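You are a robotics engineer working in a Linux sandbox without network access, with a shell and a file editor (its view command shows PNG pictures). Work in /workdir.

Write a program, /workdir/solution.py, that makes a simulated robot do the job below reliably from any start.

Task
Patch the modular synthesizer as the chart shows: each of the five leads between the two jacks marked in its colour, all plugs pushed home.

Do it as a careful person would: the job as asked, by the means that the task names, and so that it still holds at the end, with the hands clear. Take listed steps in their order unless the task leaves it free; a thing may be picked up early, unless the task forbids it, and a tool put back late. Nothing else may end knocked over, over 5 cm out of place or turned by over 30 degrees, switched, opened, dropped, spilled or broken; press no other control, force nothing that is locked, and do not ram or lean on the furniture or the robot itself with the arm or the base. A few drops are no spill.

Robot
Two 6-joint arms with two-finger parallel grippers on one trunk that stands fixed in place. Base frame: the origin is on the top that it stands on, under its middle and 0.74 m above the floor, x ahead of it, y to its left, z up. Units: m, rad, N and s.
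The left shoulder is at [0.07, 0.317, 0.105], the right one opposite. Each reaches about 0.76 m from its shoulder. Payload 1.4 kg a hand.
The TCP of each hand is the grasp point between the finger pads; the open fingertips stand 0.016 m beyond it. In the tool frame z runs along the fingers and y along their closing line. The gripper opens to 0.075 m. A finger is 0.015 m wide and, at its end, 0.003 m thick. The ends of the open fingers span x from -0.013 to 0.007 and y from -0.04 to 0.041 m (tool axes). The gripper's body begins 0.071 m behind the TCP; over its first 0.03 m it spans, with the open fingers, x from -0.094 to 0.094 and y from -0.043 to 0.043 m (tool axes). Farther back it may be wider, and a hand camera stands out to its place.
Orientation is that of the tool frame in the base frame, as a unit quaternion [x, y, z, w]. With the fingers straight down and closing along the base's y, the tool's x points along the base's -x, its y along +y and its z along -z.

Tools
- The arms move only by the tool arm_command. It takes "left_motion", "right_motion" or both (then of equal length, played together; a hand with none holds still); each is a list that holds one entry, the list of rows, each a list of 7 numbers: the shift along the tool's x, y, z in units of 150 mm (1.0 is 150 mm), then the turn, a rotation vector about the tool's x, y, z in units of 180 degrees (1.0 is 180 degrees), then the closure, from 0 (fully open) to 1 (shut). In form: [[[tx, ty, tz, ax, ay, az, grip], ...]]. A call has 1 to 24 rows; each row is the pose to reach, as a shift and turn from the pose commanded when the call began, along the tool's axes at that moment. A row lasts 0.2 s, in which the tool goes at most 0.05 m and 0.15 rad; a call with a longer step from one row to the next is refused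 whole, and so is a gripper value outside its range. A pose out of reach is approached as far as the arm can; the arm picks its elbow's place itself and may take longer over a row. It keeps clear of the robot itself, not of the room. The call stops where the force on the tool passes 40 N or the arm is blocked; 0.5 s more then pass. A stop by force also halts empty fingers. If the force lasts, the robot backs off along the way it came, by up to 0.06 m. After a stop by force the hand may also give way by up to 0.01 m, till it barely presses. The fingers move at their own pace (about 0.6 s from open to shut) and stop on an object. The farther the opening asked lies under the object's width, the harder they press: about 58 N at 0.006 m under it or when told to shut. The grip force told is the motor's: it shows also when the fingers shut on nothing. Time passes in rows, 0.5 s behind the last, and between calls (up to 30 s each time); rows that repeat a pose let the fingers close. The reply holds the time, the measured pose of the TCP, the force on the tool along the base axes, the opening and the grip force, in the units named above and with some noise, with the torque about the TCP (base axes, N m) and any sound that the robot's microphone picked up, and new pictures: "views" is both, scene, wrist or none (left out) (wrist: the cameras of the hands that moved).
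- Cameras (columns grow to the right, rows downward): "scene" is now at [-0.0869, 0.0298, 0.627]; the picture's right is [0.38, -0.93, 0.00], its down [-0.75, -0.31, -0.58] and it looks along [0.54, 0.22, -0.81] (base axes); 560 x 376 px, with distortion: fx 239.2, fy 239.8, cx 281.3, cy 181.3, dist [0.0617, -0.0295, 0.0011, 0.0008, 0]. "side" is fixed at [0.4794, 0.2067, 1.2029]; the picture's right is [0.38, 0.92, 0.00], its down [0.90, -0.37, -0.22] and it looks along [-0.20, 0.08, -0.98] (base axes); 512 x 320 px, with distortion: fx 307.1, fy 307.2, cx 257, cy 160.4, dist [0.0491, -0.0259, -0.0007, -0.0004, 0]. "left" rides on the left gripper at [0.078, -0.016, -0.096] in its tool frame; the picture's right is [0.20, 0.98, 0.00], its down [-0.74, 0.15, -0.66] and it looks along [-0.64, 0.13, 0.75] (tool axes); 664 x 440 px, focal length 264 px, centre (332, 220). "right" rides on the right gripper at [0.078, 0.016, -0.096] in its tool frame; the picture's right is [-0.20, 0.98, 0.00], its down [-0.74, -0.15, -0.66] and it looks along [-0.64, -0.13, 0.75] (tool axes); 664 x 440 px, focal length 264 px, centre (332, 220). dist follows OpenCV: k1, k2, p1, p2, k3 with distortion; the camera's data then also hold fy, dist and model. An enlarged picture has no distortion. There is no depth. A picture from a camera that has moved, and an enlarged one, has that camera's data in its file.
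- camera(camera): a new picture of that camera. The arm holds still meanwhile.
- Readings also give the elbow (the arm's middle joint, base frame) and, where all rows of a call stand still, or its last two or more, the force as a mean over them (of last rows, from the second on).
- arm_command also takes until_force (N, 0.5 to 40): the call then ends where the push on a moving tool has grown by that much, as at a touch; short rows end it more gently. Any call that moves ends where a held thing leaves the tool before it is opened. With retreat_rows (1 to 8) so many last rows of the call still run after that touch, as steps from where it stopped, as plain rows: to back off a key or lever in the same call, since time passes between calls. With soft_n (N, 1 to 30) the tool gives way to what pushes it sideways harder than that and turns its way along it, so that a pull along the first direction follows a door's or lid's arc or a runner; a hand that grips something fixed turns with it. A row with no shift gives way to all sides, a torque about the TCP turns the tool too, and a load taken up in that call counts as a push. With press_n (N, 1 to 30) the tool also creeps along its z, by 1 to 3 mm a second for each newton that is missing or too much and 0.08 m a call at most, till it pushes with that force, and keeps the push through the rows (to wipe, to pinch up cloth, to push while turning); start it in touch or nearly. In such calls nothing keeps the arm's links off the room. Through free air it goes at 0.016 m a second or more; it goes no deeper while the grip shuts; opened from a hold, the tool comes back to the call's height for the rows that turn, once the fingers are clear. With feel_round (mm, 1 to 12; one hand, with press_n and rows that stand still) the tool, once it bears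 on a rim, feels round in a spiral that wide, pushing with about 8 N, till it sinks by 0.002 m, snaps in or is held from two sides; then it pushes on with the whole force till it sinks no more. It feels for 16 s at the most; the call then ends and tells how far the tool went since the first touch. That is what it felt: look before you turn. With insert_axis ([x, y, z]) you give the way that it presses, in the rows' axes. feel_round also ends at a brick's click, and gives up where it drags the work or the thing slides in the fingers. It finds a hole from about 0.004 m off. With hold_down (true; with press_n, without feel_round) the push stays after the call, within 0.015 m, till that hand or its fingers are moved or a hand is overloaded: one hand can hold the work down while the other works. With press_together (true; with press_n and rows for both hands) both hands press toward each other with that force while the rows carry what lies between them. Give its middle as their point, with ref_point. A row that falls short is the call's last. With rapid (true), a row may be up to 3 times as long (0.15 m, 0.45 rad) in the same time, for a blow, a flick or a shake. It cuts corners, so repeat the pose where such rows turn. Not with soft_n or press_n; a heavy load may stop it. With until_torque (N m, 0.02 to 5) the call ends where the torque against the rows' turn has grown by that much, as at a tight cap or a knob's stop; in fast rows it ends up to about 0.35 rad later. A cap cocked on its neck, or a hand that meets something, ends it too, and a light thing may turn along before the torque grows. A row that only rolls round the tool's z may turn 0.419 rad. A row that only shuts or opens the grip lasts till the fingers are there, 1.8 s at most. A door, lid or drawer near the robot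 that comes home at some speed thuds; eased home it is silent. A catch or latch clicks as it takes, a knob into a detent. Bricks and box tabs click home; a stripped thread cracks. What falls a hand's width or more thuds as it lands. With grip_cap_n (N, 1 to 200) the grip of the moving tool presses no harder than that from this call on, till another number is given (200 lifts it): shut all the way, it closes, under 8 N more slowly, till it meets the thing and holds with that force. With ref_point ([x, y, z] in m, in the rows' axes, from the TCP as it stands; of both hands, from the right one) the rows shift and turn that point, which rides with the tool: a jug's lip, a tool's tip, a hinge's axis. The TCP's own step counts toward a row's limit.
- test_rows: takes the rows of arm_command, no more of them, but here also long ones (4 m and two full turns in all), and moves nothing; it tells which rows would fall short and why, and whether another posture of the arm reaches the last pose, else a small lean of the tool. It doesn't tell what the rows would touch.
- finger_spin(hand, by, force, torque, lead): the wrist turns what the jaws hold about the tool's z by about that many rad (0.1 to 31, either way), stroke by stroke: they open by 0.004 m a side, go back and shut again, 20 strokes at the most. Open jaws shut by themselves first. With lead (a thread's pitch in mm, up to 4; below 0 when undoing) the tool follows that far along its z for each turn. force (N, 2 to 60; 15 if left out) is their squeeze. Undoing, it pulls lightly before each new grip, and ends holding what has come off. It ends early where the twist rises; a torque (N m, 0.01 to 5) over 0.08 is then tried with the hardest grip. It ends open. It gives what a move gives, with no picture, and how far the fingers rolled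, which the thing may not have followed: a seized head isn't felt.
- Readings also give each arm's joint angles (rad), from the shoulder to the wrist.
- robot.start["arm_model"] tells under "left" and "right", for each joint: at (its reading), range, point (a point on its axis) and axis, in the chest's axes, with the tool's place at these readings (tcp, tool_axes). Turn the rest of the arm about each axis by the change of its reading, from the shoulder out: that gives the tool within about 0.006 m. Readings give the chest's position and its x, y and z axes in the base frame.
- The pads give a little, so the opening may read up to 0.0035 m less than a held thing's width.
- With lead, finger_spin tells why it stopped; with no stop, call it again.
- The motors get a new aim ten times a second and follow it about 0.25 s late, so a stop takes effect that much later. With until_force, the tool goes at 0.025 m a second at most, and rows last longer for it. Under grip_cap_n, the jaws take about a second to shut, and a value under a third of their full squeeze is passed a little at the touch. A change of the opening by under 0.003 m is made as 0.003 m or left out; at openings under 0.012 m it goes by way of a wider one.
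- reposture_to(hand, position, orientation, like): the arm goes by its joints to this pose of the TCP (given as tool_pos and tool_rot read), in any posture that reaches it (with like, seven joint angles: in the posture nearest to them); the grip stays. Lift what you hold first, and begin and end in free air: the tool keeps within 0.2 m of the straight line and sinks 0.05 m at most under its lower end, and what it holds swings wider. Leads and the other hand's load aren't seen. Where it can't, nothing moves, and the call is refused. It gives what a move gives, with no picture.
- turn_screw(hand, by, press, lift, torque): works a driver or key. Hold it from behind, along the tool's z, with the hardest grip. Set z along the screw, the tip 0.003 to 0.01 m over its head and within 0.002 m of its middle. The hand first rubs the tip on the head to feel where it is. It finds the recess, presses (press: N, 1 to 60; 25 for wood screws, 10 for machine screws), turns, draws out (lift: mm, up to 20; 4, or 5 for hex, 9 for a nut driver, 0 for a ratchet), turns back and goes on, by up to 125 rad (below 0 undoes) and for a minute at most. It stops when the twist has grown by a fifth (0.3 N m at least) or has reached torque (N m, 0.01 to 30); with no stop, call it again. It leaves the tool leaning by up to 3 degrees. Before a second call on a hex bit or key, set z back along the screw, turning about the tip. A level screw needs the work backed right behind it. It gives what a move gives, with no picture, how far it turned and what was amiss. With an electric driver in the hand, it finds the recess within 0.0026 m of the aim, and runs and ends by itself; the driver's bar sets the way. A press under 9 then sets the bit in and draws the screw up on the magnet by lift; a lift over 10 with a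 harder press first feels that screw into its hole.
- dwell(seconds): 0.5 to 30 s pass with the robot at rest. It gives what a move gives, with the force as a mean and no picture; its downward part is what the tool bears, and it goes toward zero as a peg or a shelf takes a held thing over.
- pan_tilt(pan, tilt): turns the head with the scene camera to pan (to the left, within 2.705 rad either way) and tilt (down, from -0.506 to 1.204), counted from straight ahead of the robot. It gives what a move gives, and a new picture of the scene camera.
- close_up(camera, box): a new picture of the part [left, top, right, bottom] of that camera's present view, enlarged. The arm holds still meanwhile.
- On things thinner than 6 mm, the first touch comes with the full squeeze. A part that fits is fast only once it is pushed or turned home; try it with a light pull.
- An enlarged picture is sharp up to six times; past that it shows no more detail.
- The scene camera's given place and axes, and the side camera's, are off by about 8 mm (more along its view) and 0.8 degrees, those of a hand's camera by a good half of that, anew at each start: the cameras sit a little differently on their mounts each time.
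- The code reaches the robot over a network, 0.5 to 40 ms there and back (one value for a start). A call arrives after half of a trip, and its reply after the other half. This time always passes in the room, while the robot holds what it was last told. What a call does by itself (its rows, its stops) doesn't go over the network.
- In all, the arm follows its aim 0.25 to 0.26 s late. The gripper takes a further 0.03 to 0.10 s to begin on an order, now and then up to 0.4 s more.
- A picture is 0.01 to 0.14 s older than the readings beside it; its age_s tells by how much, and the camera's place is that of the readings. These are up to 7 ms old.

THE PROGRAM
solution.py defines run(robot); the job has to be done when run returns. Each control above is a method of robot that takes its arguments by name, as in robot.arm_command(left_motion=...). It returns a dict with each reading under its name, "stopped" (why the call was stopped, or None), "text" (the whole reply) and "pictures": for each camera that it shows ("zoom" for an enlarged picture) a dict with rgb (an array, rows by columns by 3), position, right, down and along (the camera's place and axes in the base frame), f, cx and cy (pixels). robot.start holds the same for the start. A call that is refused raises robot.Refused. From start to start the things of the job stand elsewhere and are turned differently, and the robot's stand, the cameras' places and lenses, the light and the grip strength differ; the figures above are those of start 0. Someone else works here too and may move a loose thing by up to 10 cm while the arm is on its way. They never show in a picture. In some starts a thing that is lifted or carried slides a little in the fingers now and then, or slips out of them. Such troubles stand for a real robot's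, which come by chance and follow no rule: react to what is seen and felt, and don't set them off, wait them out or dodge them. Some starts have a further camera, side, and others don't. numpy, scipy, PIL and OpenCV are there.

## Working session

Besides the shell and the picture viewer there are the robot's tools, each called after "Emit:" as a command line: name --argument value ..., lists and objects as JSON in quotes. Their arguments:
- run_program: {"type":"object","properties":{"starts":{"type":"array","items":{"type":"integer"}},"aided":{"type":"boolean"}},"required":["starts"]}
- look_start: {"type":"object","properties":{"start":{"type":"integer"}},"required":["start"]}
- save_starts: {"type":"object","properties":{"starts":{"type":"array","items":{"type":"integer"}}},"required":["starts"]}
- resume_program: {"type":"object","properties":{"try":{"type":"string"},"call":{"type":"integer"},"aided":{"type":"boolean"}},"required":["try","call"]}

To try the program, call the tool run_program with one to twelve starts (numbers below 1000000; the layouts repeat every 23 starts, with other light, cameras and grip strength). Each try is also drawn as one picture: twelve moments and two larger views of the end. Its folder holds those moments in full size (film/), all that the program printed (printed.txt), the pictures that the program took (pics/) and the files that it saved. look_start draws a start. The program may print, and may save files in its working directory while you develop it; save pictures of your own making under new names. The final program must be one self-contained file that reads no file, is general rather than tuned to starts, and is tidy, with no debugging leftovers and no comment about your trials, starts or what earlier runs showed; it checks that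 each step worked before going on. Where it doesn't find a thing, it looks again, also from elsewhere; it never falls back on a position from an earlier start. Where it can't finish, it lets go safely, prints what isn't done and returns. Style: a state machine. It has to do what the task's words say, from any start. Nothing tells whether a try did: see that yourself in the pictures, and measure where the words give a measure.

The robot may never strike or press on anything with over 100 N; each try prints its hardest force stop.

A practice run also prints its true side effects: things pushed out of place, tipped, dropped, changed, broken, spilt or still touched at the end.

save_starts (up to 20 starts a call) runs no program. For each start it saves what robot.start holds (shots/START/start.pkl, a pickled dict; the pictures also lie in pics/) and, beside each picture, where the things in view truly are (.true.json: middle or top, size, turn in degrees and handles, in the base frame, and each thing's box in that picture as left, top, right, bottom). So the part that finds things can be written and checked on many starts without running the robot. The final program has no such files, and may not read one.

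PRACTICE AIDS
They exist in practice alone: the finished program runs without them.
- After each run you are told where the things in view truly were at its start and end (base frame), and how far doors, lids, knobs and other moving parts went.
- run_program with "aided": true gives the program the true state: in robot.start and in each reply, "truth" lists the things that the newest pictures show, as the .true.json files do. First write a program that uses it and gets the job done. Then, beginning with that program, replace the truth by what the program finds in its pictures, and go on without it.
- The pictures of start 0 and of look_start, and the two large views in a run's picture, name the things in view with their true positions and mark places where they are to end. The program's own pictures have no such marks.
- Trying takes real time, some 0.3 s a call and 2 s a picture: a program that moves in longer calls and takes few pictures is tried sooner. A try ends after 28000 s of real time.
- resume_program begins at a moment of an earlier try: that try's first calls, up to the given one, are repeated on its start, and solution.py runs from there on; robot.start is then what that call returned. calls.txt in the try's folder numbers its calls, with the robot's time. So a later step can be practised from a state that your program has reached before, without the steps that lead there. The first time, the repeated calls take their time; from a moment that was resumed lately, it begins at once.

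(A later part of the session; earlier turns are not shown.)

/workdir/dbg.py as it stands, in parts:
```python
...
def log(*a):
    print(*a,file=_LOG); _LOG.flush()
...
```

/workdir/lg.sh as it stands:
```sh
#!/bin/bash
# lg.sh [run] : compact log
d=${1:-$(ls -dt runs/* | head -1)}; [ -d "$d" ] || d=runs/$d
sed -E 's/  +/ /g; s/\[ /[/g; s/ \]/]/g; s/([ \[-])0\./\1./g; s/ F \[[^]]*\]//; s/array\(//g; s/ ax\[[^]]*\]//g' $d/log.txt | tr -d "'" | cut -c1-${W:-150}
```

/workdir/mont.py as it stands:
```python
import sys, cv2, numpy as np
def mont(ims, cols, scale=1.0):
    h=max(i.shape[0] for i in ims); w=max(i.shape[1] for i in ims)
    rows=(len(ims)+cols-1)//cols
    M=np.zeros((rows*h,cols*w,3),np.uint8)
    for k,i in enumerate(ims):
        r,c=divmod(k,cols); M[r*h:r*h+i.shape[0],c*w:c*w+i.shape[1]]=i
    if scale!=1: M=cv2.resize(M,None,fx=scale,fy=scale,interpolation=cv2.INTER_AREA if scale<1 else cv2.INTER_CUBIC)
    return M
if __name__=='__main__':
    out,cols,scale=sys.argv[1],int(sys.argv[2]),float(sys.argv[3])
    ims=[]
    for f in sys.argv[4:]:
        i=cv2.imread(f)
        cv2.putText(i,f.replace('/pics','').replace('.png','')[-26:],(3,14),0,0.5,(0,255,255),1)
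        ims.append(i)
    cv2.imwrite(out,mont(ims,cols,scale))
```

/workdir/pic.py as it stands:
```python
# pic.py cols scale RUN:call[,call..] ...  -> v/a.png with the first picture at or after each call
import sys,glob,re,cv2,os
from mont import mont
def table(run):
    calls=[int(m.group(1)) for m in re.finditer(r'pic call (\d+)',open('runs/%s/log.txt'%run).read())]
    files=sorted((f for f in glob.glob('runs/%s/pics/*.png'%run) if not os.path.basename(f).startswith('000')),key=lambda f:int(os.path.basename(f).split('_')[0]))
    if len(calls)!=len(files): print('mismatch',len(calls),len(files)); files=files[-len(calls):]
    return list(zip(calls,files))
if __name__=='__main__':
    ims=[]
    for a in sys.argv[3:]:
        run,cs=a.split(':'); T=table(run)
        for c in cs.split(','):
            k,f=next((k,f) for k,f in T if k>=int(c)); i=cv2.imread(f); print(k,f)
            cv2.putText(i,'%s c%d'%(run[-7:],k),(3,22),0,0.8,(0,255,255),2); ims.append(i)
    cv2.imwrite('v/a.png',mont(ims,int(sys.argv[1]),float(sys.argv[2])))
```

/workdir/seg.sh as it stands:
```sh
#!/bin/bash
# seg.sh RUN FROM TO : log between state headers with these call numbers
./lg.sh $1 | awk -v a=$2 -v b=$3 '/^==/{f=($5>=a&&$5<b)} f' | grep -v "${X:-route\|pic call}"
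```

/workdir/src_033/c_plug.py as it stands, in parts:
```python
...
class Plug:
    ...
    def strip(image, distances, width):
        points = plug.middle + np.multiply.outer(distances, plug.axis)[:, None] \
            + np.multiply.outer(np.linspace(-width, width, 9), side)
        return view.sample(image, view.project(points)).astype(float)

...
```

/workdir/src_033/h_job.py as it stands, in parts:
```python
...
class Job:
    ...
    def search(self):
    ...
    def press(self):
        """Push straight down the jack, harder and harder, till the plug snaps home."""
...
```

View /workdir/runs/033_start14/film.png

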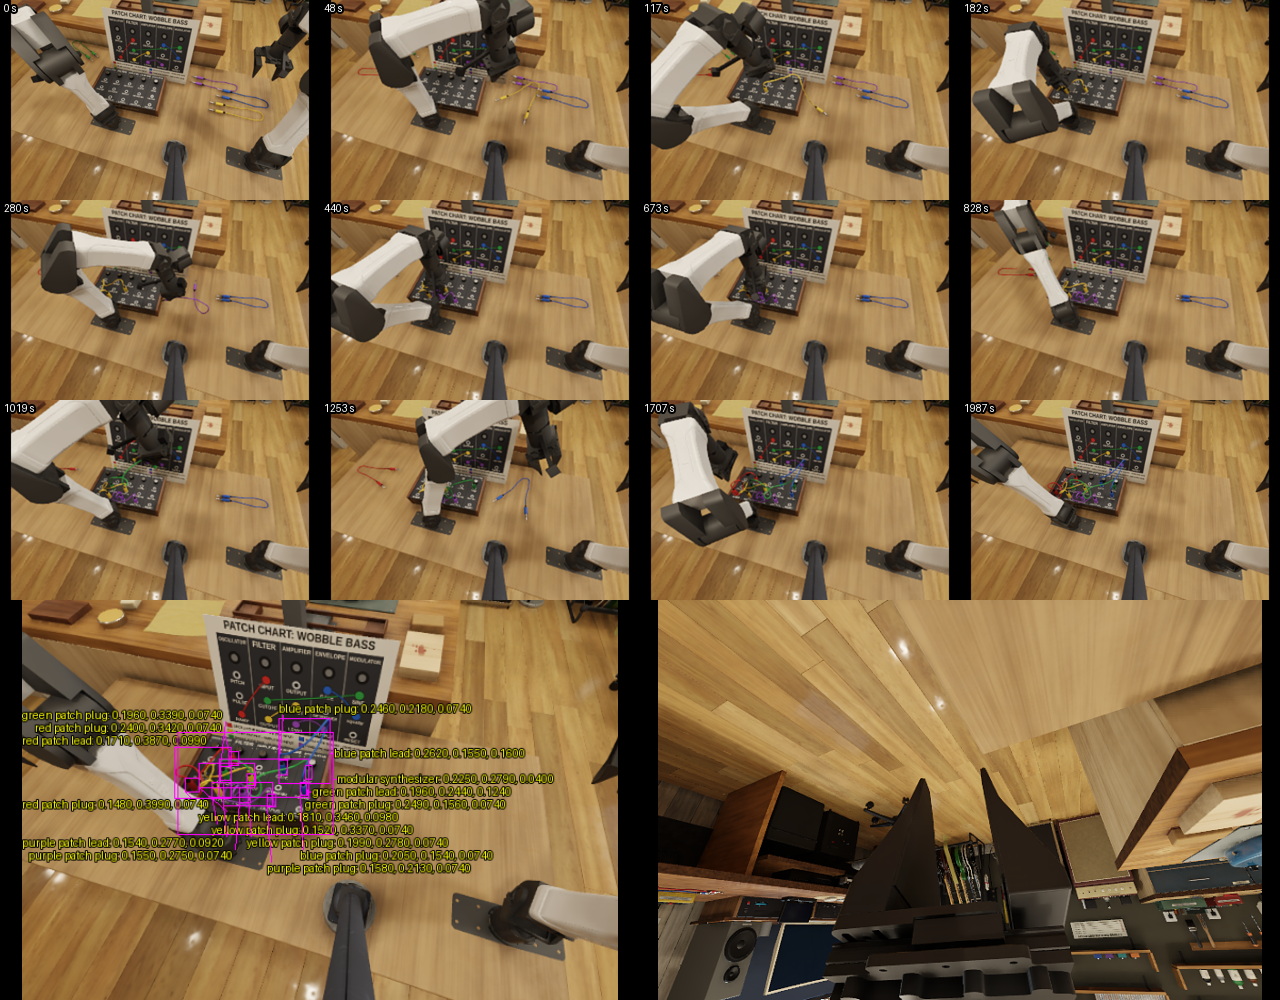

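```bash
cd /workdir && X="route\| T t" W=165 ./seg.sh 033_start14 1655 1735 | grep -v "standing.*s0.00" | sed 's/ (r, \[[^]]*\], [0-9]*)$//' | head -70; python3 pic.py 3 0.66 033_start14:1668,1680,1716,1740,1810,1830
```

```text
== press red call 1657 t1622
 l t1622.9 p [.14 .397 .108] z [-.05 -.02 -1.] f-73 err [5.4 -2.2 6.4] o .0124 58.8
 l t1623.8 p [.14 .397 .107] z [-.04 -.02 -1.] f-73 err [5.8 -2. 9.5] o .0124 58.7
 l t1624.7 p [.139 .397 .106] z [-.04 -.01 -1.] f-73 err [7.8 -4.1 14.2] o .0124 58.9
 l t1625.7 p [.139 .398 .1] z [-.05 -.02 -1.] f-73 err [10.3 -5.6 13.9] o .0124 58.7
 l t1626.6 p [.139 .398 .099] z [-.05 -.02 -1.] f-73 err [10.7 -5.1 19.2] o .0124 59.0
 l t1627.5 p [.139 .397 .098] z [-.05 -.02 -1.] f-73 err [13.1 -7.7 22.8] o .0124 58.9
 l t1628.4 p [.138 .396 .096] z [-.05 -.03 -1.] f-73 err [15.5 -10.3 26.6] o .0124 58.6
 l t1629.4 p [.138 .396 .095] z [-.05 -.03 -1.] f-73 err [18. -11.6 32.5] o .0124 59.3
 l t1630.1 p [.138 .396 .095] z [-.05 -.02 -1.] f-73 err [19.3 -12.5 34.] o .0124 59.2
 l t1633.0 p [.14 .396 .1] z [-.04 -.02 -1.] f-73 err [2.4 .5 -2.9] o .0124 58.3
== check red call 1667 t1633
 l t1634.0 p [.14 .397 .101] z [-.04 -.02 -1.] f-74 err [2.2 .9 -1.6] o .0265 .0
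 pic call 1669 camera left (r, [.24, .342, .074], 0)
 panel [.1789 .2704 .0651] [-.7 2.4 -1.9] 1
 standing (0, 2) rise .0023 s0.81
 cords [(-59, .4, -149)]
== free_cord red call 1669 t1634
 pic call 1689 camera left (r, [.24, .342, .074], 0)
 panel [.1879 .2801 .0604] [2.1 1.7 -1.3] 3
 l t1653.2 p [.156 .39 .105] z [-.09 -.15 -.99] f115 err [2.5 -.2 .7] o .0265 .1
 l t1653.9 p [.154 .39 .105] z [-.1 -.15 -.98] f115 err [2.5 .1 .5] o .0265 .0
 l t1655.3 p [.153 .387 .086] z [-.09 -.14 -.99] f116 err [3.6 1.3 7.1] o .0263 .1
 l t1656.0 p [.152 .388 .086] z [-.1 -.14 -.99] f116 err [2.3 1.2 4.3] o .0263 .0
 l t1657.3 p [.152 .387 .085] z [-.09 -.15 -.98] f117 err [3.1 .3 3.5] o .0029 58.5
 l t1658.6 p [.153 .385 .086] z [-.1 -.16 -.98] f118 err [13.2 7.4 -3.1] o .0029 58.8
 l t1660.0 p [.152 .384 .085] z [-.1 -.16 -.98] f118 err [26. 15.2 -6.2] o .0029 59.1
 settle
 l t1661.5 p [.153 .386 .085] z [-.09 -.15 -.98] f118 err [.9 1.5 .] o .0029 58.6
 settle
 l t1664.4 p [.153 .386 .086] z [-.1 -.15 -.98] f118 err [.9 1.7 .] o .0029 59.0
 settle
 l t1667.3 p [.153 .386 .086] z [-.1 -.15 -.98] f118 err [.9 1.5 -.2] o .0029 59.3
 settle
 l t1670.2 p [.152 .386 .086] z [-.1 -.16 -.98] f119 err [.7 2. -.3] o .0029 59.3
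 l t1670.9 p [.152 .387 .087] z [-.1 -.15 -.98] f118 err [.1 .3 -5.] o .0029 59.3
 l t1671.8 p [.152 .386 .088] z [-.1 -.15 -.98] f117 err [-.8 -.5 -3.6] o .0238 .1
== lift_clear red call 1706 t1672
 pic call 1713 close_up scene (r, [.24, .342, .074], 0)
== choose_lead red call 1713 t1677
== revisit red call 1713 t1677
 l t1684.5 p [.144 .402 .161] z [.07 .04 -1.] f169 err [.5 -.7 1.1] o .0238 .1
 pic call 1721 camera left (r, [.24, .342, .074], 0)
 panel [.214 .2826 .066] [. . -7.3] 0
HITCH the jacks are not seen
== recover red call 1721 t1684
 l t1685.6 p [.144 .402 .16] z [.06 .04 -1.] f169 err [.1 -.6 .5] o .0328 .1
== lift_clear red call 1722 t1686
 pic call 1726 close_up scene (r, [.24, .342, .074], 0)
== choose_lead red call 1726 t1688
== inspect red call 1726 t1688
 pic call 1733 close_up scene (r, [.24, .342, .074], 0)
 panel [.2041 .2667 .0676] [-1. -.3 2.5] 5 {(0, 0): 1.0, (0, 1): .62, (2, 0): 1.0, (3, 1): 1.0, (4, 2): .98}
 standing (1, 2) rise .0012 s0.87
 standing (2, 1) rise .0010 s0.59
 standing (2, 2) rise .0009 s0.83
 standing (3, 2) rise .0010 s0.88
 standing (1, 1) rise .0004 s0.80
 standing (4, 0) rise .0013 s0.76
 standing (3, 0) rise .0011 s0.80
 standing (4, 1) rise .0009 s0.80
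 standing (0, 2) rise .0051 s0.50
 standing (1, 0) rise .0009 s0.71
== choose_lead red call 1733 t1696
== revisit red call 1733 t1696
 l t1708.4 p [.144 .402 .161] z [.06 .04 -1.] f169 err [.3 -.7 1.1] o .0238 .0
 pic call 1745 camera left (r, [.24, .342, .074], 0)
 panel [.214 .2836 .066] [. . -7.3] 0
HITCH the jacks are not seen
1669 runs/033_start14/pics/1738_left.png
1689 runs/033_start14/pics/1758_left.png
1721 runs/033_start14/pics/1790_left.png
1745 runs/033_start14/pics/1815_left.png
1817 runs/033_start14/pics/1887_left.png
1834 runs/033_start14/pics/1904_left.png
```

View /workdir/v/a.png

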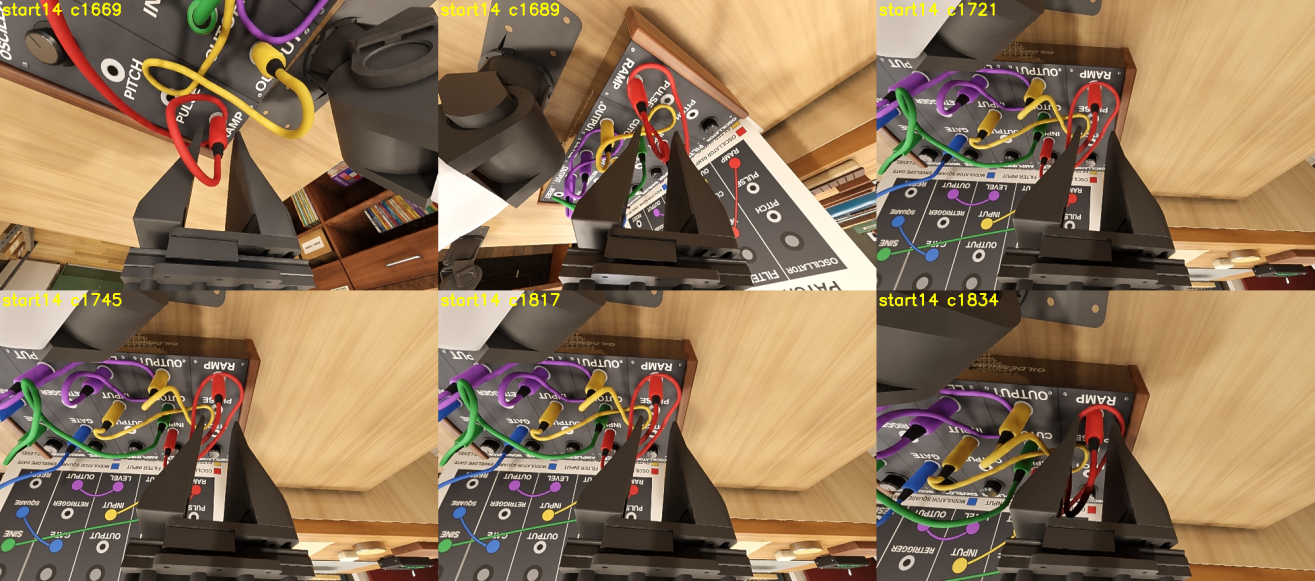

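```bash
cd /workdir && cat src/b_panel.py
```

```text
# ------------------------------------------------------------------ the synthesizer's panel

COLUMN_PITCH, ROW_PITCH = 0.062, 0.044
PANEL_Z, RING_RADIUS = 0.066, 0.008
CASE_X, CASE_Y = (-0.067, 0.123), 0.167
JACKS = [(column, row) for column in range(5) for row in range(3)]


def jack_place(jack):
    """A jack in the panel's frame: origin at the middle jack, x away from the robot, y to its left."""
    return np.array([(1 - jack[1]) * ROW_PITCH, (2 - jack[0]) * COLUMN_PITCH, 0.0])


JACK_PLACES = np.array([jack_place(jack) for jack in JACKS])


def whiteness(view):
    return np.log(view.rgb.min(axis=2).astype(np.float32) + 12.0)


def ring_response(view, white, frame, xs, ys, size=1.0):
    """How much each place of the frame's plane looks like a light ring, of `size` jacks, on a dark ground."""
    step = (xs[1] - xs[0]) / size
    pixels = view.project(frame.out(grid(xs, ys)))
    flat = view.sample(white, pixels)
    n = int(0.0115 / step) + 1
    dx, dy = np.mgrid[-n:n + 1, -n:n + 1] * step
    radius, sector = np.hypot(dx, dy), np.floor(np.arctan2(dy, dx) / (np.pi / 4)) % 8
    contrasts = []
    for k in range(8):
        ring = (sector == k) & (radius > 0.0047) & (radius < 0.0074)
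        ground = (sector == k) & (radius > 0.0087) & (radius < 0.0108)
        contrasts.append(cv2.filter2D(flat, -1, (ring / ring.sum() - ground / ground.sum()).astype(np.float32)))
    response = np.sort(contrasts, axis=0)[1:4].mean(axis=0)
    return np.clip(response, 0, 0.6) * view.inside(pixels, 2)


def ring_centre(view, white, frame, guess):
    """The middle of the ring near `guess` from its outer edge, and the share of the edge that was seen."""
    angles = np.linspace(0, 2 * np.pi, 48, endpoint=False)
    spokes = np.column_stack([np.cos(angles), np.sin(angles), 0 * angles])
    radii = np.arange(0.0052, 0.0109, 0.00015)
    centre, share = np.array(guess, float), 0.0
    for _ in range(2):
        pixels = view.project(frame.out(centre + spokes[:, None] * radii[None, :, None]))
        profile = ndimage.gaussian_filter1d(np.exp(view.sample(white, pixels)), 2, axis=1)
        drop = -np.gradient(profile, axis=1)
        weight = np.maximum(drop - 0.6 * drop.max(axis=1, keepdims=True), 0) + 1e-9
        edge = (weight * radii).sum(axis=1) / weight.sum(axis=1)
        good = view.inside(pixels).all(axis=1) & (profile[:, 4] > 1.35 * profile[:, -5])
        basis = np.column_stack([spokes[:, :2], np.ones(len(angles))])
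        fit = np.array([0.0, 0.0, RING_RADIUS])
        for band in (0.002, 0.001, 0.0006, 0.0004):
            used = good & (np.abs(edge - basis @ fit) < band)
            if used.sum() < 22:
                return centre, 0.0
            fit = np.linalg.lstsq(basis[used], edge[used], rcond=None)[0]
        if abs(fit[2] - RING_RADIUS) > 0.0012:
            return centre, 0.0
        centre, share = centre + [fit[0], fit[1], 0.0], used.mean()
    return centre, share


def search_panel(view, guess, jacks, reach, turn):
    """Slide and turn the pattern of these jacks over the picture, about the guess, till it sits on the most rings."""
    step, places = 0.001, np.array([jack_place(jack) for jack in jacks])
    xs = np.arange(-ROW_PITCH - reach - 0.04, ROW_PITCH + reach + 0.04, step)
    ys = np.arange(-2 * COLUMN_PITCH - reach - 0.03, 2 * COLUMN_PITCH + reach + 0.03, step)
    response = ring_response(view, whiteness(view), guess, xs, ys)
    spread = ndimage.gaussian_filter(ndimage.maximum_filter(response ** 2, 7), 2)
    n = int(reach / step)
    best = (0.0, guess)
    for angle in np.linspace(-turn, turn, 2 * round(turn / 0.025) + 1):
        R = exp_rot(UP * angle)
        cells = np.round(((places @ R.T)[:, :2] - [xs[0], ys[0]]) / step).astype(int)
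        padded = np.pad(spread, n)
        votes = sum(padded[i:i + 2 * n + 1, j:j + 2 * n + 1] for i, j in cells) * (1 - 0.25 * abs(angle) / turn)
        i, j = np.unravel_index(votes.argmax(), votes.shape)
        if votes[i, j] > best[0]:
            best = (votes[i, j], guess * Pose([(i - n) * step, (j - n) * step, 0], R))
    return best[1]


def fit_panel(view, guess, jacks, tilt_doubt):
    """The panel's pose from these jacks' rings near their guessed places; also the jacks whose rings were seen."""
    white, panel, seen = whiteness(view), guess, {}
    for window in (0.011, 0.005, 0.002):
        offsets = np.arange(-window - 0.012, window + 0.0121, 0.001)
        found = {}
        for jack in jacks:
            place = jack_place(jack)
            if not view.inside(view.project(panel.out(place)), 4):
                continue
            response = ring_response(view, white, panel, place[0] + offsets, place[1] + offsets)[12:-12, 12:-12]
            i, j = np.unravel_index(response.argmax(), response.shape)
            if response[i, j] > 0.1:
                centre, share = ring_centre(view, white, panel, place + [offsets[12 + i], offsets[12 + j], 0])
                if share > 0.45:
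                    found[jack] = (view.project(panel.out(centre)), share)
        if not found:
            return guess, {}
        places = np.array([jack_place(jack) for jack in found])
        pixels = np.array([pixel for pixel, _ in found.values()])
        shares = np.array([share for _, share in found.values()])

        def moved(x):
            return guess * Pose(x[:3], exp_rot(x[3:]))

        def misses(x):
            return (view.on_plane(pixels, moved(x)) - places)[:, :2]

        def residuals(x):
            doubts = [0.02, 0.02, 0.01, tilt_doubt, tilt_doubt, 0.1]
            return np.r_[(misses(x) * shares[:, None]).ravel() / 0.0003, x / doubts]

        x = least_squares(residuals, np.zeros(6), loss="soft_l1", x_scale=0.01).x
        x = least_squares(residuals, x, loss="cauchy", f_scale=2.0, x_scale=0.01).x
        panel = moved(x)
        seen = {jack: found[jack][1] for jack, miss in zip(found, np.linalg.norm(misses(x), axis=1)) if miss < 0.001}
    return (panel, seen) if seen else (guess, {})
```

```bash
cd /workdir && X="route\| T t\|pic call" W=130 ./seg.sh 033_start14 1805 2034 | grep -v "standing.*s0.00" | awk '/^== insp/{k=1} /^== choose_lead/{k=0} !k' | grep "==\|HITCH\|standing\|cords\|panel\|settle\|stop\|snap\|OOR\|o \.00" | grep -v "== check\|== choose\|== lift" | cut -c1-120 | head -90
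```

```text
== revisit red call 1805 t1767
 panel [.1833 .2808 .0609] [.8 .7 -1.9] 2
 panel [.1839 .279 .061] [.8 .7 -2.5] 2
 standing (0, 2) rise .0069 s0.56
== regrip red call 1820 t1781
== press red call 1824 t1785
 l t1791.0 p [.145 .401 .094] z [-.01 -.02 -1.] f170 err [-11.4 17.2 31.1] o .0124 59.2 heard: snap
 panel [.1839 .279 .061] [.8 .7 -2.5] 0
 standing (0, 2) rise .0043 s0.50
 cords []
== regrip red call 1834 t1796
== press red call 1838 t1799
 panel [.1839 .279 .061] [.8 .7 -2.5] 0
 standing (0, 2) rise .0039 s0.50
 cords [(-50, .0, -170)]
== free_cord red call 1848 t1809
 panel [.1877 .2802 .0627] [2.1 1.1 -1.8] 4
 l t1819.3 p [.151 .381 .087] z [-.14 -.09 -.99] f132 err [-6.5 -7.6 5.2] o .0023 59.0
 l t1821.3 p [.144 .377 .091] z [-.16 -.11 -.98] f133 err [7. 2.1 -1.4] o .0023 59.2
 settle
 l t1823.8 p [.144 .378 .092] z [-.15 -.11 -.98] f133 err [2.5 1.7 -.5] o .0023 59.5
 settle
 l t1826.4 p [.145 .377 .092] z [-.15 -.1 -.98] f133 err [4. 2.1 -.8] o .0023 58.9
 settle
 l t1829.1 p [.144 .378 .092] z [-.15 -.1 -.98] f133 err [3.7 2.1 -1.1] o .0023 58.8
 settle
 l t1831.6 p [.144 .377 .093] z [-.15 -.1 -.98] f133 err [3.6 1.8 -.8] o .0023 58.9
 settle
 l t1834.1 p [.144 .377 .093] z [-.16 -.1 -.98] f133 err [3.5 1.4 -1.1] o .0023 58.9
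 l t1834.8 p [.147 .378 .097] z [-.13 -.09 -.99] f132 err [2.5 1.7 -2.1] o .0023 59.2
== revisit red call 1879 t1841
 panel [.2141 .2804 .066] [. -. -7.3] 1
 panel [.2156 .2812 .0663] [. -. -7.6] 1
 standing (0, 2) rise -.0031 s0.09
== regrip red call 1891 t1851
 l t1854.6 p [.188 .41 .118] z [-. -. -1.] f169 err [-1.6 -.3 .8] o .0029 59.1
 panel [.2158 .2817 .0664] [. -. -7.6] 1
 standing (0, 2) rise -.0077 s0.08
 cords [(169, .2, 50)]
== free_cord red call 1897 t1856
HITCH SNAG
== shed red call 1910 t1867
HITCH SNAG
== shed red call 1912 t1868
== revisit red call 1933 t1886
 panel [.1834 .2808 .0607] [.8 .7 -2.] 2
 panel [.1834 .2808 .0607] [.8 .7 -2.] 0
 standing (0, 2) rise -.0075 s0.12
== regrip red call 1948 t1901
== press red call 1952 t1905
 panel [.1834 .2808 .0607] [.8 .7 -2.] 0
 standing (0, 2) rise -.0060 s0.13
== regrip red call 1962 t1915
== press red call 1966 t1918
 panel [.1847 .2777 .0607] [.8 .7 -2.3] 2
 standing (0, 2) rise .0031 s0.58
 cords [(130, .4, -140)]
== free_cord red call 1975 t1929
 panel [.1766 .2676 .066] [. . -1.5] 0
HITCH the jacks are not seen
== recover red call 1992 t1944
== revisit red call 2012 t1959
 panel [.1831 .2805 .0616] [2.3 1.8 -1.6] 4
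 panel [.1828 .2771 .063] [2. 1.9 -1.5] 3
 standing (0, 2) rise .0007 s0.83
== withdraw red call 2027 t1974
```

```bash
cd /workdir && python3 pic.py 3 0.66 033_start14:1637,1649,1848,1895,1975,2027
```

```text
1638 runs/033_start14/pics/1706_zoom.png
1651 runs/033_start14/pics/1719_left.png
1848 runs/033_start14/pics/1919_left.png
1897 runs/033_start14/pics/1968_left.png
1975 runs/033_start14/pics/2047_left.png
2027 runs/033_start14/pics/2099_left.png
```

View /workdir/v/a.png

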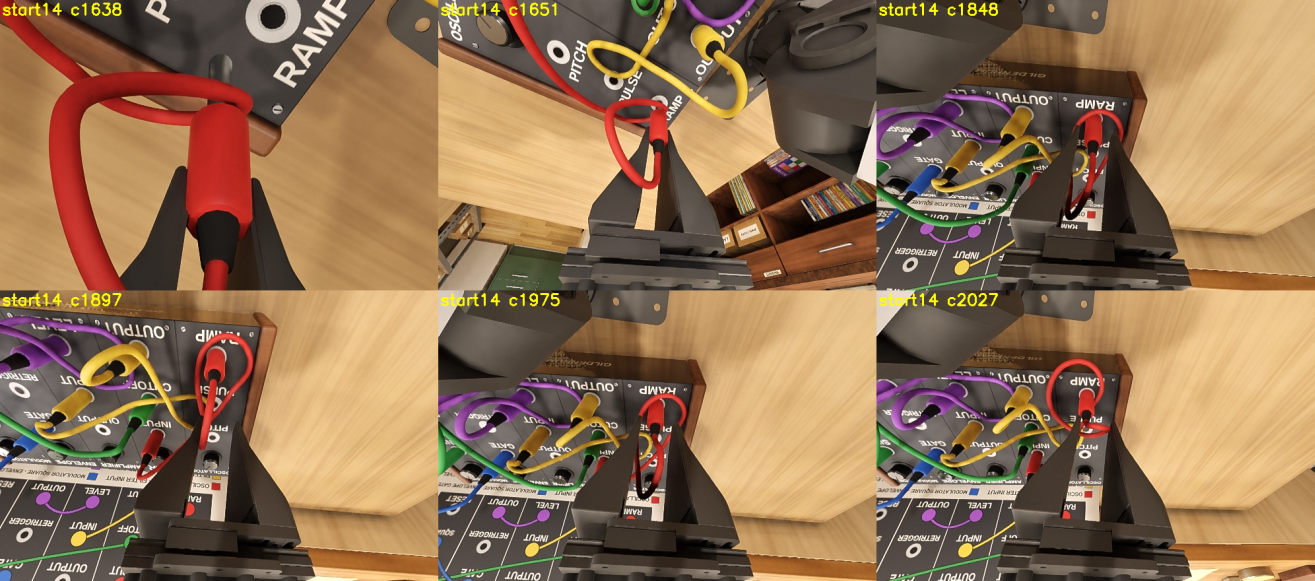

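```bash
cd /workdir && X="route\| T t\|pic call" W=130 ./seg.sh 033_start14 379 777 | grep -v "standing.*s0.00" | awk '/^== insp/{k=1} /^== choose_lead/{k=0} !k' | grep "==\|HITCH\|standing\|cords\|settle\|stop\|snap\|OOR\|o \.00\|stance\|held\|tip\|unreach" | grep -v "== check\|== choose\|== lift" | cut -c1-112 | awk '{printf "%s%s", ($1=="==")?"\n":" |", $0}' | sed 's/ purple//g; s/ t[0-9.]\+//g; s/tilt \[[^]]*\]//g' | cut -c1-420;  python3 pic.py 3 0.66 033_start14:390,402,455,515,650,700
```

```text
== turn_plug call 379 | stance (2, 2) r0.097 pitch0 .48 -164 | stance (2, 2) r0.097 pitch0 .48 -164
== carry call 379
== take_aim call 390 | held [.0056 -.0009 .0101] dir-52 pitch0 s0.79 tip [.006 -.0015 .0576]
== align call 392 | tip [.3 .1 5.5]  k0.0
== enter call 396 | tip [.5 .4 .7]  k0.0 | tip [.4 .3 1.4]  k0.0 | tip [.4 .3 1.4]  k0.0
== feel call 399 | settle | tip [-1.6 -1.7 -5.]  k1.4
== back_off call 402
== take_aim call 404 | held [.0038 -.0002 .0118] dir144 pitch0 s0.81 tip [.0034 .0001 .0593]
== align call 406 | tip [-.4 .5 5.8]  k1.4
== enter call 410 | tip [1.5 -.1 -6.8]  k1.4 | tip [.4 .2 -5.4]  k1.4 | tip [.4 .2 -5.4]  k1.4
== feel call 414 | settle | tip [-1.8 -1. -5.1]  k-4.0
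== back_off call 417
== take_aim call 419 | held [.0045 -.0004 .0109] dir152 pitch0 s0.83 tip [.0039 -.0001 .0584]
== align call 421 | tip [.3 .4 6.1]  k-4.0
== enter call 425 | tip [.3 .3 3.3]  k-4.0 | tip [.4 .4 4.6]  k-4.0 | tip [.4 .4 4.6]  k-4.0
== feel call 428 | settle | tip [-.4 -.1 -5.2]  k0.6
== back_off call 431
== take_aim call 433 | held [.0042 -.0003 .0113] dir150 pitch0 s0.88 tip [.0036 . .0588]
== align call 435 | tip [-.1 -.3 5.4]  k0.6
== enter call 439 | tip [.5 .2 -7.9]  k0.6 | tip [.1 -.2 -6.9]  k0.6 | standing (2, 2) rise .0190 s0.11
== regrip call 445
== press call 449 | standing (2, 2) rise .0063 s0.85 | cords [(95, .2, 160), (-60, .2, 180)]
== free_cord call 463 | l p [.167 .254 .095] z [.06 -.14 -.99] f106 err [5.8 -10.2 7.8] o .0027 58.8 | l p [.164 .252 .099] z [.05 -.15 -.99] f106 err [7.3 -2.8 1.1] o .0027 58.9 | l p [.159 .252 .1] z [.04 -.15 -.99] f107 err [15. -3.6 .7] o .0027 59.2 | l p [.151 .252 .103] z [.02 -.15 -.99] f107 err [19.6 -4.4 .2] o .0027 58.8 | settle | l p [.153 .252 .105] z [.03 -.14 -.99] f107 err [6. .7 .5] o .0027 58.5 | set
== revisit call 496 | standing (2, 2) rise .0059 s0.72
== regrip call 513
== press call 517 | l p [.153 .281 .099] z [-.08 .02 -1.] f-163 err [-38. -10.5 33.6] o .0131 58.7 heard: snap | standing (2, 2) rise .0040 s0.74 | cords [(80, .0, -160), (-59, .4, -149)]
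== free_cord call 527 | l p [.16 .259 .094] z [.03 -.12 -.99] f106 err [-7.9 -1.6 4.4] o .0025 59.2 | l p [.154 .255 .096] z [.01 -.14 -.99] f107 err [1.9 .7 .4] o .0025 59.1 | l p [.148 .251 .099] z [-. -.15 -.99] f107 err [5.5 3.5 -.4] o .0025 59.2 | l p [.142 .247 .102] z [-.02 -.15 -.99] f108 err [8.8 8. -1.7] o .0025 59.5 | l p [.145 .25 .106] z [.05 -.1 -.99] f106 err [3.5 2.9 -1.7] o .0025 59.0
== revisit call 555 | standing (2, 2) rise .0048 s0.92
== regrip call 573
== press call 577 | standing (2, 2) rise .0019 s0.75 | cords [(-80, .4, -170), (100, .2, -170)]
== free_cord call 587 | l p [.155 .259 .09] z [-.27 -.13 -.95] f97 err [-6.3 -1. 7.2] o .0027 59.1 | l p [.145 .259 .095] z [-.3 -.14 -.94] f98 err [3.9 .2 .] o .0027 58.8 | settle | l p [.142 .257 .097] z [-.29 -.13 -.95] f98 err [4.8 .6 -.8] o .0027 59.2 | settle | l p [.141 .257 .097] z [-.29 -.12 -.95] f98 err [3.6 1.1 -.3] o .0027 58.7 | settle | l p [.142 .257 .098] z [-.28 -.11 -.95] f99 err [4.3 1.5 -.7] o .0
== revisit call 627 | standing (2, 2) rise .0028 s0.92
== regrip call 643
== press call 647 | standing (2, 2) rise .0021 s0.85 | cords []
== regrip call 657
== press call 661 | standing (2, 2) rise .0021 s0.91 | cords []
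== regrip call 670
== press call 674 | standing (2, 2) rise .0045 s0.88 | cords []
== regrip call 682
== press call 686 | standing (2, 2) rise .0043 s0.91 | cords []
== regrip call 693
== press call 697 | standing (2, 2) rise .0017 s0.92 | cords []
== regrip call 705 |HITCH too many tries to press the plug home
== recover call 705
== revisit call 736 | standing (2, 2) rise .0022 s0.88
== regrip call 760
== press call 764 | standing (2, 2) rise .0003 s0.93
== withdraw call 771
391 runs/033_start14/pics/433_zoom.png
402 runs/033_start14/pics/445_left.png
463 runs/033_start14/pics/508_left.png
527 runs/033_start14/pics/575_left.png
657 runs/033_start14/pics/709_left.png
705 runs/033_start14/pics/758_left.png
```

View /workdir/v/a.png

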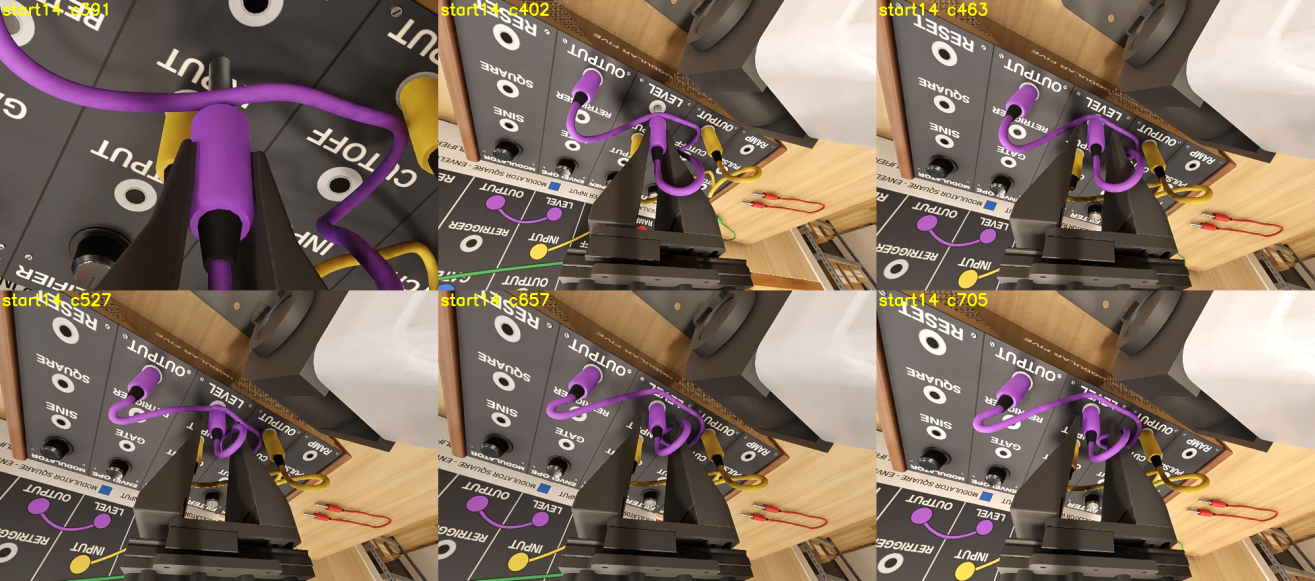

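```bash
cd /workdir && cat > t32.py <<'E'
import re,glob,sys,numpy as np
rows=[]
for f in sorted(sum([glob.glob('runs/%s_start*/log.txt'%r) for r in sys.argv[1:]],[])):
    snap=False; st=None; T=[]; pan=None
    for l in open(f):
        if l.startswith('=='):
            st=l.split()[1]; call=l.split()[4]
            if st in('align','revisit'): snap=False
        if 'snap' in l and 'heard' in l: snap=True
        m=re.match(r'\s+l .* p \[\s*(\S+)\s+(\S+)\s+(\S+)\s*\]',l)
        if m: P=np.array([float(x) for x in m.groups()])
        if 'pic call' in l: T=[np.array([float(x) for x in t.split(',')]) for t in re.findall(r"\('\w', \[([^\]]*)\]",l)]
        if l.strip().startswith('panel'): n=l.split()[-1]
        m=re.search(r'standing (\(.*\)) rise (\S+) s(\S+)',l)
        if m and st=='check':
            t=[t for t in T if np.linalg.norm((t-P)[:2])<0.03]
            rows.append((f[5:-8],call,m.group(1),snap,float(m.group(2))*1e3,float(m.group(3)),(t[0][2]-0.074)*1e3 if t else np.nan,n))
S=[r for r in rows if r[3]]; print(len(S),'snaps; true rise',sorted(set(round(r[6]) for r in S if r[6]==r[6])),'unknown',sum(r[6]!=r[6] for r in S))
print('seen rise after snap',np.percentile([r[4] for r in S if r[5]>0.4],[0,10,50,90,100]).round(1))
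for r in rows:
    if (r[3] and (r[4]>2.5 or r[6]>0.6)) or (not r[3] and r[4]<8 and r[5]>0.4): print(*[round(x,2) if isinstance(x,float) else x for x in r])
E
python3 t32.py 033
```

```text
61 snaps; true rise [0, 4] unknown 0
seen rise after snap [-2.7 -0.4  0.4  1.1  4.3]
033_start10 1334 (0, 2) False 5.5 0.53 3.0 2
033_start10 1378 (0, 2) False 1.9 0.59 3.0 2
033_start13 465 (2, 2) False 2.3 0.75 2.0 5
033_start13 513 (2, 2) False 2.3 0.48 2.0 7
033_start14 461 (2, 2) False 6.3 0.85 6.0 6
033_start14 511 (2, 2) False 5.9 0.72 6.0 6
033_start14 525 (2, 2) True 4.0 0.74 4.0 5
033_start14 571 (2, 2) False 4.8 0.92 4.0 7
033_start14 585 (2, 2) False 1.9 0.75 2.0 6
033_start14 641 (2, 2) False 2.8 0.92 2.0 6
033_start14 655 (2, 2) False 2.1 0.85 1.0 6
033_start14 668 (2, 2) False 2.1 0.91 2.0 6
033_start14 680 (2, 2) False 4.5 0.88 4.0 6
033_start14 691 (2, 2) False 4.3 0.91 4.0 6
033_start14 703 (2, 2) False 1.7 0.92 1.0 6
033_start14 758 (2, 2) False 2.2 0.88 1.0 6
033_start14 769 (2, 2) False 0.3 0.93 0.0 6
033_start14 1667 (0, 2) False 2.3 0.81 3.0 1
033_start14 1818 (0, 2) False 6.9 0.56 4.0 2
033_start14 1832 (0, 2) True 4.3 0.5 0.0 0
033_start14 1846 (0, 2) True 3.9 0.5 0.0 0
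033_start14 1973 (0, 2) False 3.1 0.58 0.0 2
033_start14 2025 (0, 2) False 0.7 0.83 0.0 3
033_start4 408 (2, 2) False 3.3 0.88 2.0 4
```

```bash
cd /workdir && X="route\| T t" W=170 ./seg.sh 033_start14 513 527 | cut -c1-170;  X="route\| T t" W=170 ./seg.sh 033_start14 657 693 | cut -c1-170; X="route\| T t" W=170 ./seg.sh 033_start14 760 772 | cut -c1-170; grep -n "t52[0-9]\.\|t53[0-9]\." runs/033_start14/log.txt | head -0
```

```text
== regrip purple call 513 t534
 l t536.1 p [.155 .278 .108] z [-.05 .01 -1.] f-162 err [-.4 .4 4.1] o .0266 .2
 l t536.8 p [.154 .277 .107] z [-.07 . -1.] f-162 err [1.4 -.4 5.5] o .0266 .1
 l t542.8 p [.152 .278 .108] z [-.07 .01 -1.] f-163 err [-.8 .7 5.7] o .0133 58.7
== press purple call 517 t543
 l t544.3 p [.153 .279 .107] z [-.08 .01 -1.] f-163 err [-9.6 -1.7 17.4] o .0131 58.5
 l t545.2 p [.153 .28 .107] z [-.08 .01 -1.] f-164 err [-15.2 -3. 13.5] o .0133 59.1
 l t546.3 p [.153 .28 .106] z [-.08 .02 -1.] f-163 err [-20.1 -4.2 19.7] o .0133 59.3
 l t547.3 p [.154 .281 .106] z [-.08 .02 -1.] f-164 err [-24.9 -5.9 23.1] o .0131 59.1
 l t548.2 p [.154 .28 .103] z [-.08 .02 -1.] f-163 err [-29.8 -8. 26.] o .0131 59.2
 l t549.3 p [.153 .281 .101] z [-.08 .02 -1.] f-163 err [-35.4 -9.2 30.3] o .0131 59.1
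 l t550.3 p [.153 .281 .099] z [-.08 .02 -1.] f-163 err [-38. -10.5 33.6] o .0131 58.7 heard: snap
 l t553.7 p [.152 .279 .105] z [-.08 .01 -1.] f-163 err [-2.9 .5 -1.6] o .0131 59.2
== check purple call 525 t554
 l t554.6 p [.154 .279 .109] z [-.07 .01 -1.] f-162 err [-1.3 1.2 1.8] o .0263 .0
 pic call 527 camera left (p, [.155, .275, .078], 1) (p, [.158, .213, .074], 0)
 panel [.1966 .2782 .0657] [1.8 .3 -1.7] 5
 standing (2, 2) rise .0040 s0.74
 cords [(80, .0, -160), (-59, .4, -149)]
== regrip purple call 657 t686
 l t687.8 p [.154 .278 .107] z [-.06 .01 -1.] f-161 err [2. -1.6 6.1] o .0263 .1
 l t688.5 p [.154 .278 .105] z [-.06 .01 -1.] f-162 err [3.8 -2.2 9.] o .0263 .0
 l t689.9 p [.154 .278 .105] z [-.06 .02 -1.] f-162 err [3.6 -2.4 9.1] o .0122 59.2
== press purple call 661 t690
 l t691.4 p [.154 .279 .103] z [-.06 .01 -1.] f-163 err [-6.1 -4.2 19.9] o .0122 59.0
 l t692.5 p [.154 .279 .104] z [-.07 .02 -1.] f-163 err [-12. -5.1 12.7] o .0122 59.4
 l t693.6 p [.154 .279 .103] z [-.07 .02 -1.] f-163 err [-17.2 -6.6 19.9] o .0122 58.8
 l t694.6 p [.155 .279 .103] z [-.07 .03 -1.] f-163 err [-22.5 -8.1 23.3] o .0122 58.7
 l t695.5 p [.154 .28 .102] z [-.07 .03 -1.] f-162 err [-28.2 -9.3 26.7] o .0122 58.2
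 l t696.4 p [.154 .28 .101] z [-.07 .03 -1.] f-162 err [-34.2 -10.3 31.9] o .0122 59.3
== check purple call 668 t698
 l t698.5 p [.154 .279 .107] z [-.07 .02 -1.] f-163 err [.6 1.4 .5] o .0261 .1
 pic call 670 camera left (p, [.155, .275, .076], 1) (p, [.158, .213, .074], 0)
 panel [.1967 .2782 .0653] [1.9 .4 -1.8] 6
 standing (2, 2) rise .0021 s0.91
 cords []
== regrip purple call 670 t698
 l t699.8 p [.154 .278 .105] z [-.06 .01 -1.] f-162 err [1.3 1.6 4.] o .0261 .0
 l t700.5 p [.153 .278 .104] z [-.07 .01 -1.] f-163 err [2. 1.4 6.2] o .0259 .1
 l t701.8 p [.154 .278 .104] z [-.07 . -1.] f-164 err [2.6 1.2 5.8] o .0122 58.9
== press purple call 674 t702
 l t703.4 p [.154 .279 .102] z [-.07 .02 -1.] f-164 err [-6.9 -1.2 17.1] o .0122 58.8
 l t704.3 p [.155 .279 .103] z [-.08 .02 -1.] f-164 err [-12.1 -2.2 14.1] o .0122 59.1
 l t705.4 p [.155 .279 .102] z [-.08 .02 -1.] f-164 err [-17.6 -4.1 19.2] o .0122 59.0
 l t706.4 p [.154 .28 .1] z [-.09 .02 -1.] f-164 err [-23.8 -5.7 22.7] o .0122 59.0
 l t707.5 p [.154 .28 .099] z [-.08 .02 -1.] f-164 err [-28.8 -7.3 27.6] o .0122 58.6
== check purple call 680 t708
 l t709.1 p [.154 .28 .107] z [-.07 .02 -1.] f-165 err [-.5 1.6 -.1] o .0261 .2
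 pic call 682 camera left (p, [.155, .275, .078], 0) (p, [.158, .213, .074], 0)
 panel [.1968 .2779 .0654] [1.7 .3 -1.9] 6
 standing (2, 2) rise .0045 s0.88
 cords []
== regrip purple call 682 t709
 l t710.3 p [.154 .279 .106] z [-.08 .02 -1.] f-164 err [.3 2.5 1.7] o .0261 .0
 l t711.1 p [.154 .279 .106] z [-.07 .02 -1.] f-164 err [1.1 3.2 3.2] o .0259 .1
 l t712.4 p [.154 .277 .106] z [-.07 .01 -1.] f-165 err [1.4 1.5 3.1] o .0122 59.2
== press purple call 686 t712
 l t713.7 p [.154 .278 .103] z [-.07 .01 -1.] f-165 err [-7.3 -.8 13.3] o .0122 59.3
 l t714.7 p [.154 .279 .103] z [-.07 .01 -1.] f-165 err [-12.3 -2. 13.6] o .0122 58.7
 l t715.8 p [.153 .279 .101] z [-.07 .02 -1.] f-165 err [-17.9 -4. 18.2] o .0122 59.4
 l t716.7 p [.153 .279 .099] z [-.08 .02 -1.] f-165 err [-22.6 -5.5 22.2] o .0122 59.5
== check purple call 691 t718
 l t718.9 p [.153 .28 .106] z [-.06 .02 -1.] f-165 err [. 1.9 .2] o .0261 .2
 pic call 693 camera left (p, [.155, .275, .078], 1) (p, [.158, .213, .074], 0)
 panel [.197 .2776 .0656] [1.8 .3 -1.8] 6
 standing (2, 2) rise .0043 s0.91
 cords []
== regrip purple call 760 t777
 l t779.4 p [.154 .279 .107] z [-.05 .01 -1.] f-162 err [1.7 1.3 -2.4] o .0268 .0
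 l t780.1 p [.154 .278 .106] z [-.06 .01 -1.] f-162 err [3.3 1. 1.1] o .0268 .1
 l t781.4 p [.153 .277 .106] z [-.06 .01 -1.] f-162 err [2.8 .3 1.3] o .0122 59.1
== press purple call 764 t781
 l t782.8 p [.153 .279 .104] z [-.06 .01 -1.] f-163 err [-6.1 -1.9 11.6] o .0122 59.1
 l t783.7 p [.154 .279 .103] z [-.06 .01 -1.] f-163 err [-10.8 -3.8 13.9] o .0122 59.1
 l t784.8 p [.152 .279 .102] z [-.07 .01 -1.] f-163 err [-16.8 -5.4 18.] o .0122 59.0
 l t785.7 p [.152 .279 .101] z [-.07 .02 -1.] f-163 err [-21.4 -7.1 23.7] o .0122 59.3
 l t788.3 p [.153 .278 .105] z [-.07 .01 -1.] f-163 err [.9 .5 -1.5] o .0122 58.5
== check purple call 769 t788
 l t789.2 p [.152 .28 .106] z [-.07 .02 -1.] f-162 err [.1 1.9 -.3] o .0261 .0
 pic call 771 camera left (p, [.155, .275, .074], 0) (p, [.158, .213, .074], 0)
 panel [.1967 .2778 .0655] [1.9 .3 -1.7] 6
 standing (2, 2) rise .0003 s0.93
== withdraw purple call 771 t789
== lift_clear purple call 771 t789
 pic call 777 close_up scene (p, [.155, .275, .074], 0) (p, [.158, .213, .074], 0)
```

```bash
cd /workdir && cat > t33.py <<'E'
import re,glob,sys,numpy as np
rows=[];press=[]
for f in sorted(sum([glob.glob('runs/%s_start*/log.txt'%r) for r in sys.argv[1:]],[])):
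    st=None; T=[]; fresh=False; F=[]
    for l in open(f):
        if l.startswith('=='):
            if st=='press': press.append((f[5:-8],call,F))
            st=l.split()[1]; call=l.split()[4]; F=[]
        m=re.match(r'\s+l .* p \[\s*(\S+)\s+(\S+)\s+(\S+)\s*\].* F \[([^\]]*)\]',l)
        if m: P=np.array([float(x) for x in m.groups()[:3]]); fresh=False; F.append(('%d'%round(np.linalg.norm([float(x) for x in m.group(4).split()])))+('*' if 'snap' in l else ''))
        if 'pic call' in l: T=[np.array([float(x) for x in t.split(',')]) for t in re.findall(r"\('\w', \[([^\]]*)\]",l)]; fresh=True
        m=re.match(r'\s+tip \[([^\]]*)\]',l)
        if m and fresh:
            t=[t for t in T if np.linalg.norm((t-P)[:2])<0.03]; fresh=False
            if t: rows.append((f[5:-8],call,st,float(m.group(1).split()[2]),(t[0][2]-0.104)*1e3))
for st in('align','enter','feel'):
    e=np.array([r[3]-r[4] for r in rows if r[2]==st]); print(st,len(e),np.percentile(e,[0,5,25,50,75,95,100]).round(1))
print([(r[0][9:],r[1],r[2],r[3],round(r[4])) for r in rows if r[2]!='align' and r[3]>-9])
print(np.percentile([r[4] for r in rows if r[2]=='enter'],[0,5,25,50,75,95,100]))
for p in press[::5]+[p for p in press if not any('*' in x for x in p[2])]: print(p[0][4:],p[1],*p[2])
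E
python3 t33.py 033
```

```text
align 164 [-5.9 -2.6 -0.9 -0.3  0.8  2.2  5.3]
enter 63 [-6.8 -2.7 -1.  -0.2  0.8  2.5  5.6]
feel 3 [-0.   0.1  0.4  0.8  2.3  3.6  3.9]
[('14', '396', 'enter', 1.4, -1), ('14', '399', 'feel', -5.0, -5), ('14', '410', 'enter', -5.4, -4), ('14', '414', 'feel', -5.1, -9), ('14', '425', 'enter', 4.6, -1), ('14', '428', 'feel', -5.2, -6), ('14', '439', 'enter', -6.9, -7)]
[-19.  -18.  -17.  -15.  -13.   -7.3  -1. ]
start10 74 11 15 13 16* 19 1
start10 635 14 13 14* 20 1
start10 1384 11 14 19* 18 2
start13 519 17 14 21* 19 3
start13 1219 9 14 19 17* 23 0
start14 449 7 10 15 20 24 23 29 32 35 36 36 4
start14 674 26 21 27 30 35
start14 1034 12 20 23 21* 28 9
start14 1824 15 16 20 25 30 33* 35 3
start19 219 11 7 14* 23 2
start19 786 10 11 15 19* 20 0
start4 182 8 12 17 17 16* 20 2
start4 630 10 16 13* 23 2
start8 71 11 14 19 19 22* 24 2
start8 735 10 10* 22 1
start10 1325 12 12 14 20 24 27 33 37 2
start13 455 10 13 17 18 26 25 31 35 33 7
start14 449 7 10 15 20 24 23 29 32 35 36 36 4
start14 577 18 13 19 23 27 34 40 5
start14 647 22 12 22 25 29 35 36 5
start14 661 23 12 22 24 29 33
start14 674 26 21 27 30 35
start14 686 22 23 27 32
start14 697 23 24 27 32 37 8
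start14 764 20 24 29 36 6
start14 1657 5 10 13 14 21 25 27 34 36 1
start14 1838 14 17 21 25 31 35 37 4
start14 1952 13 15 22 24 29 34 36 5
start14 1966 15 15 21 25 30 37 3
start4 398 9 13 17 22 24 26 28 35 36 5
```

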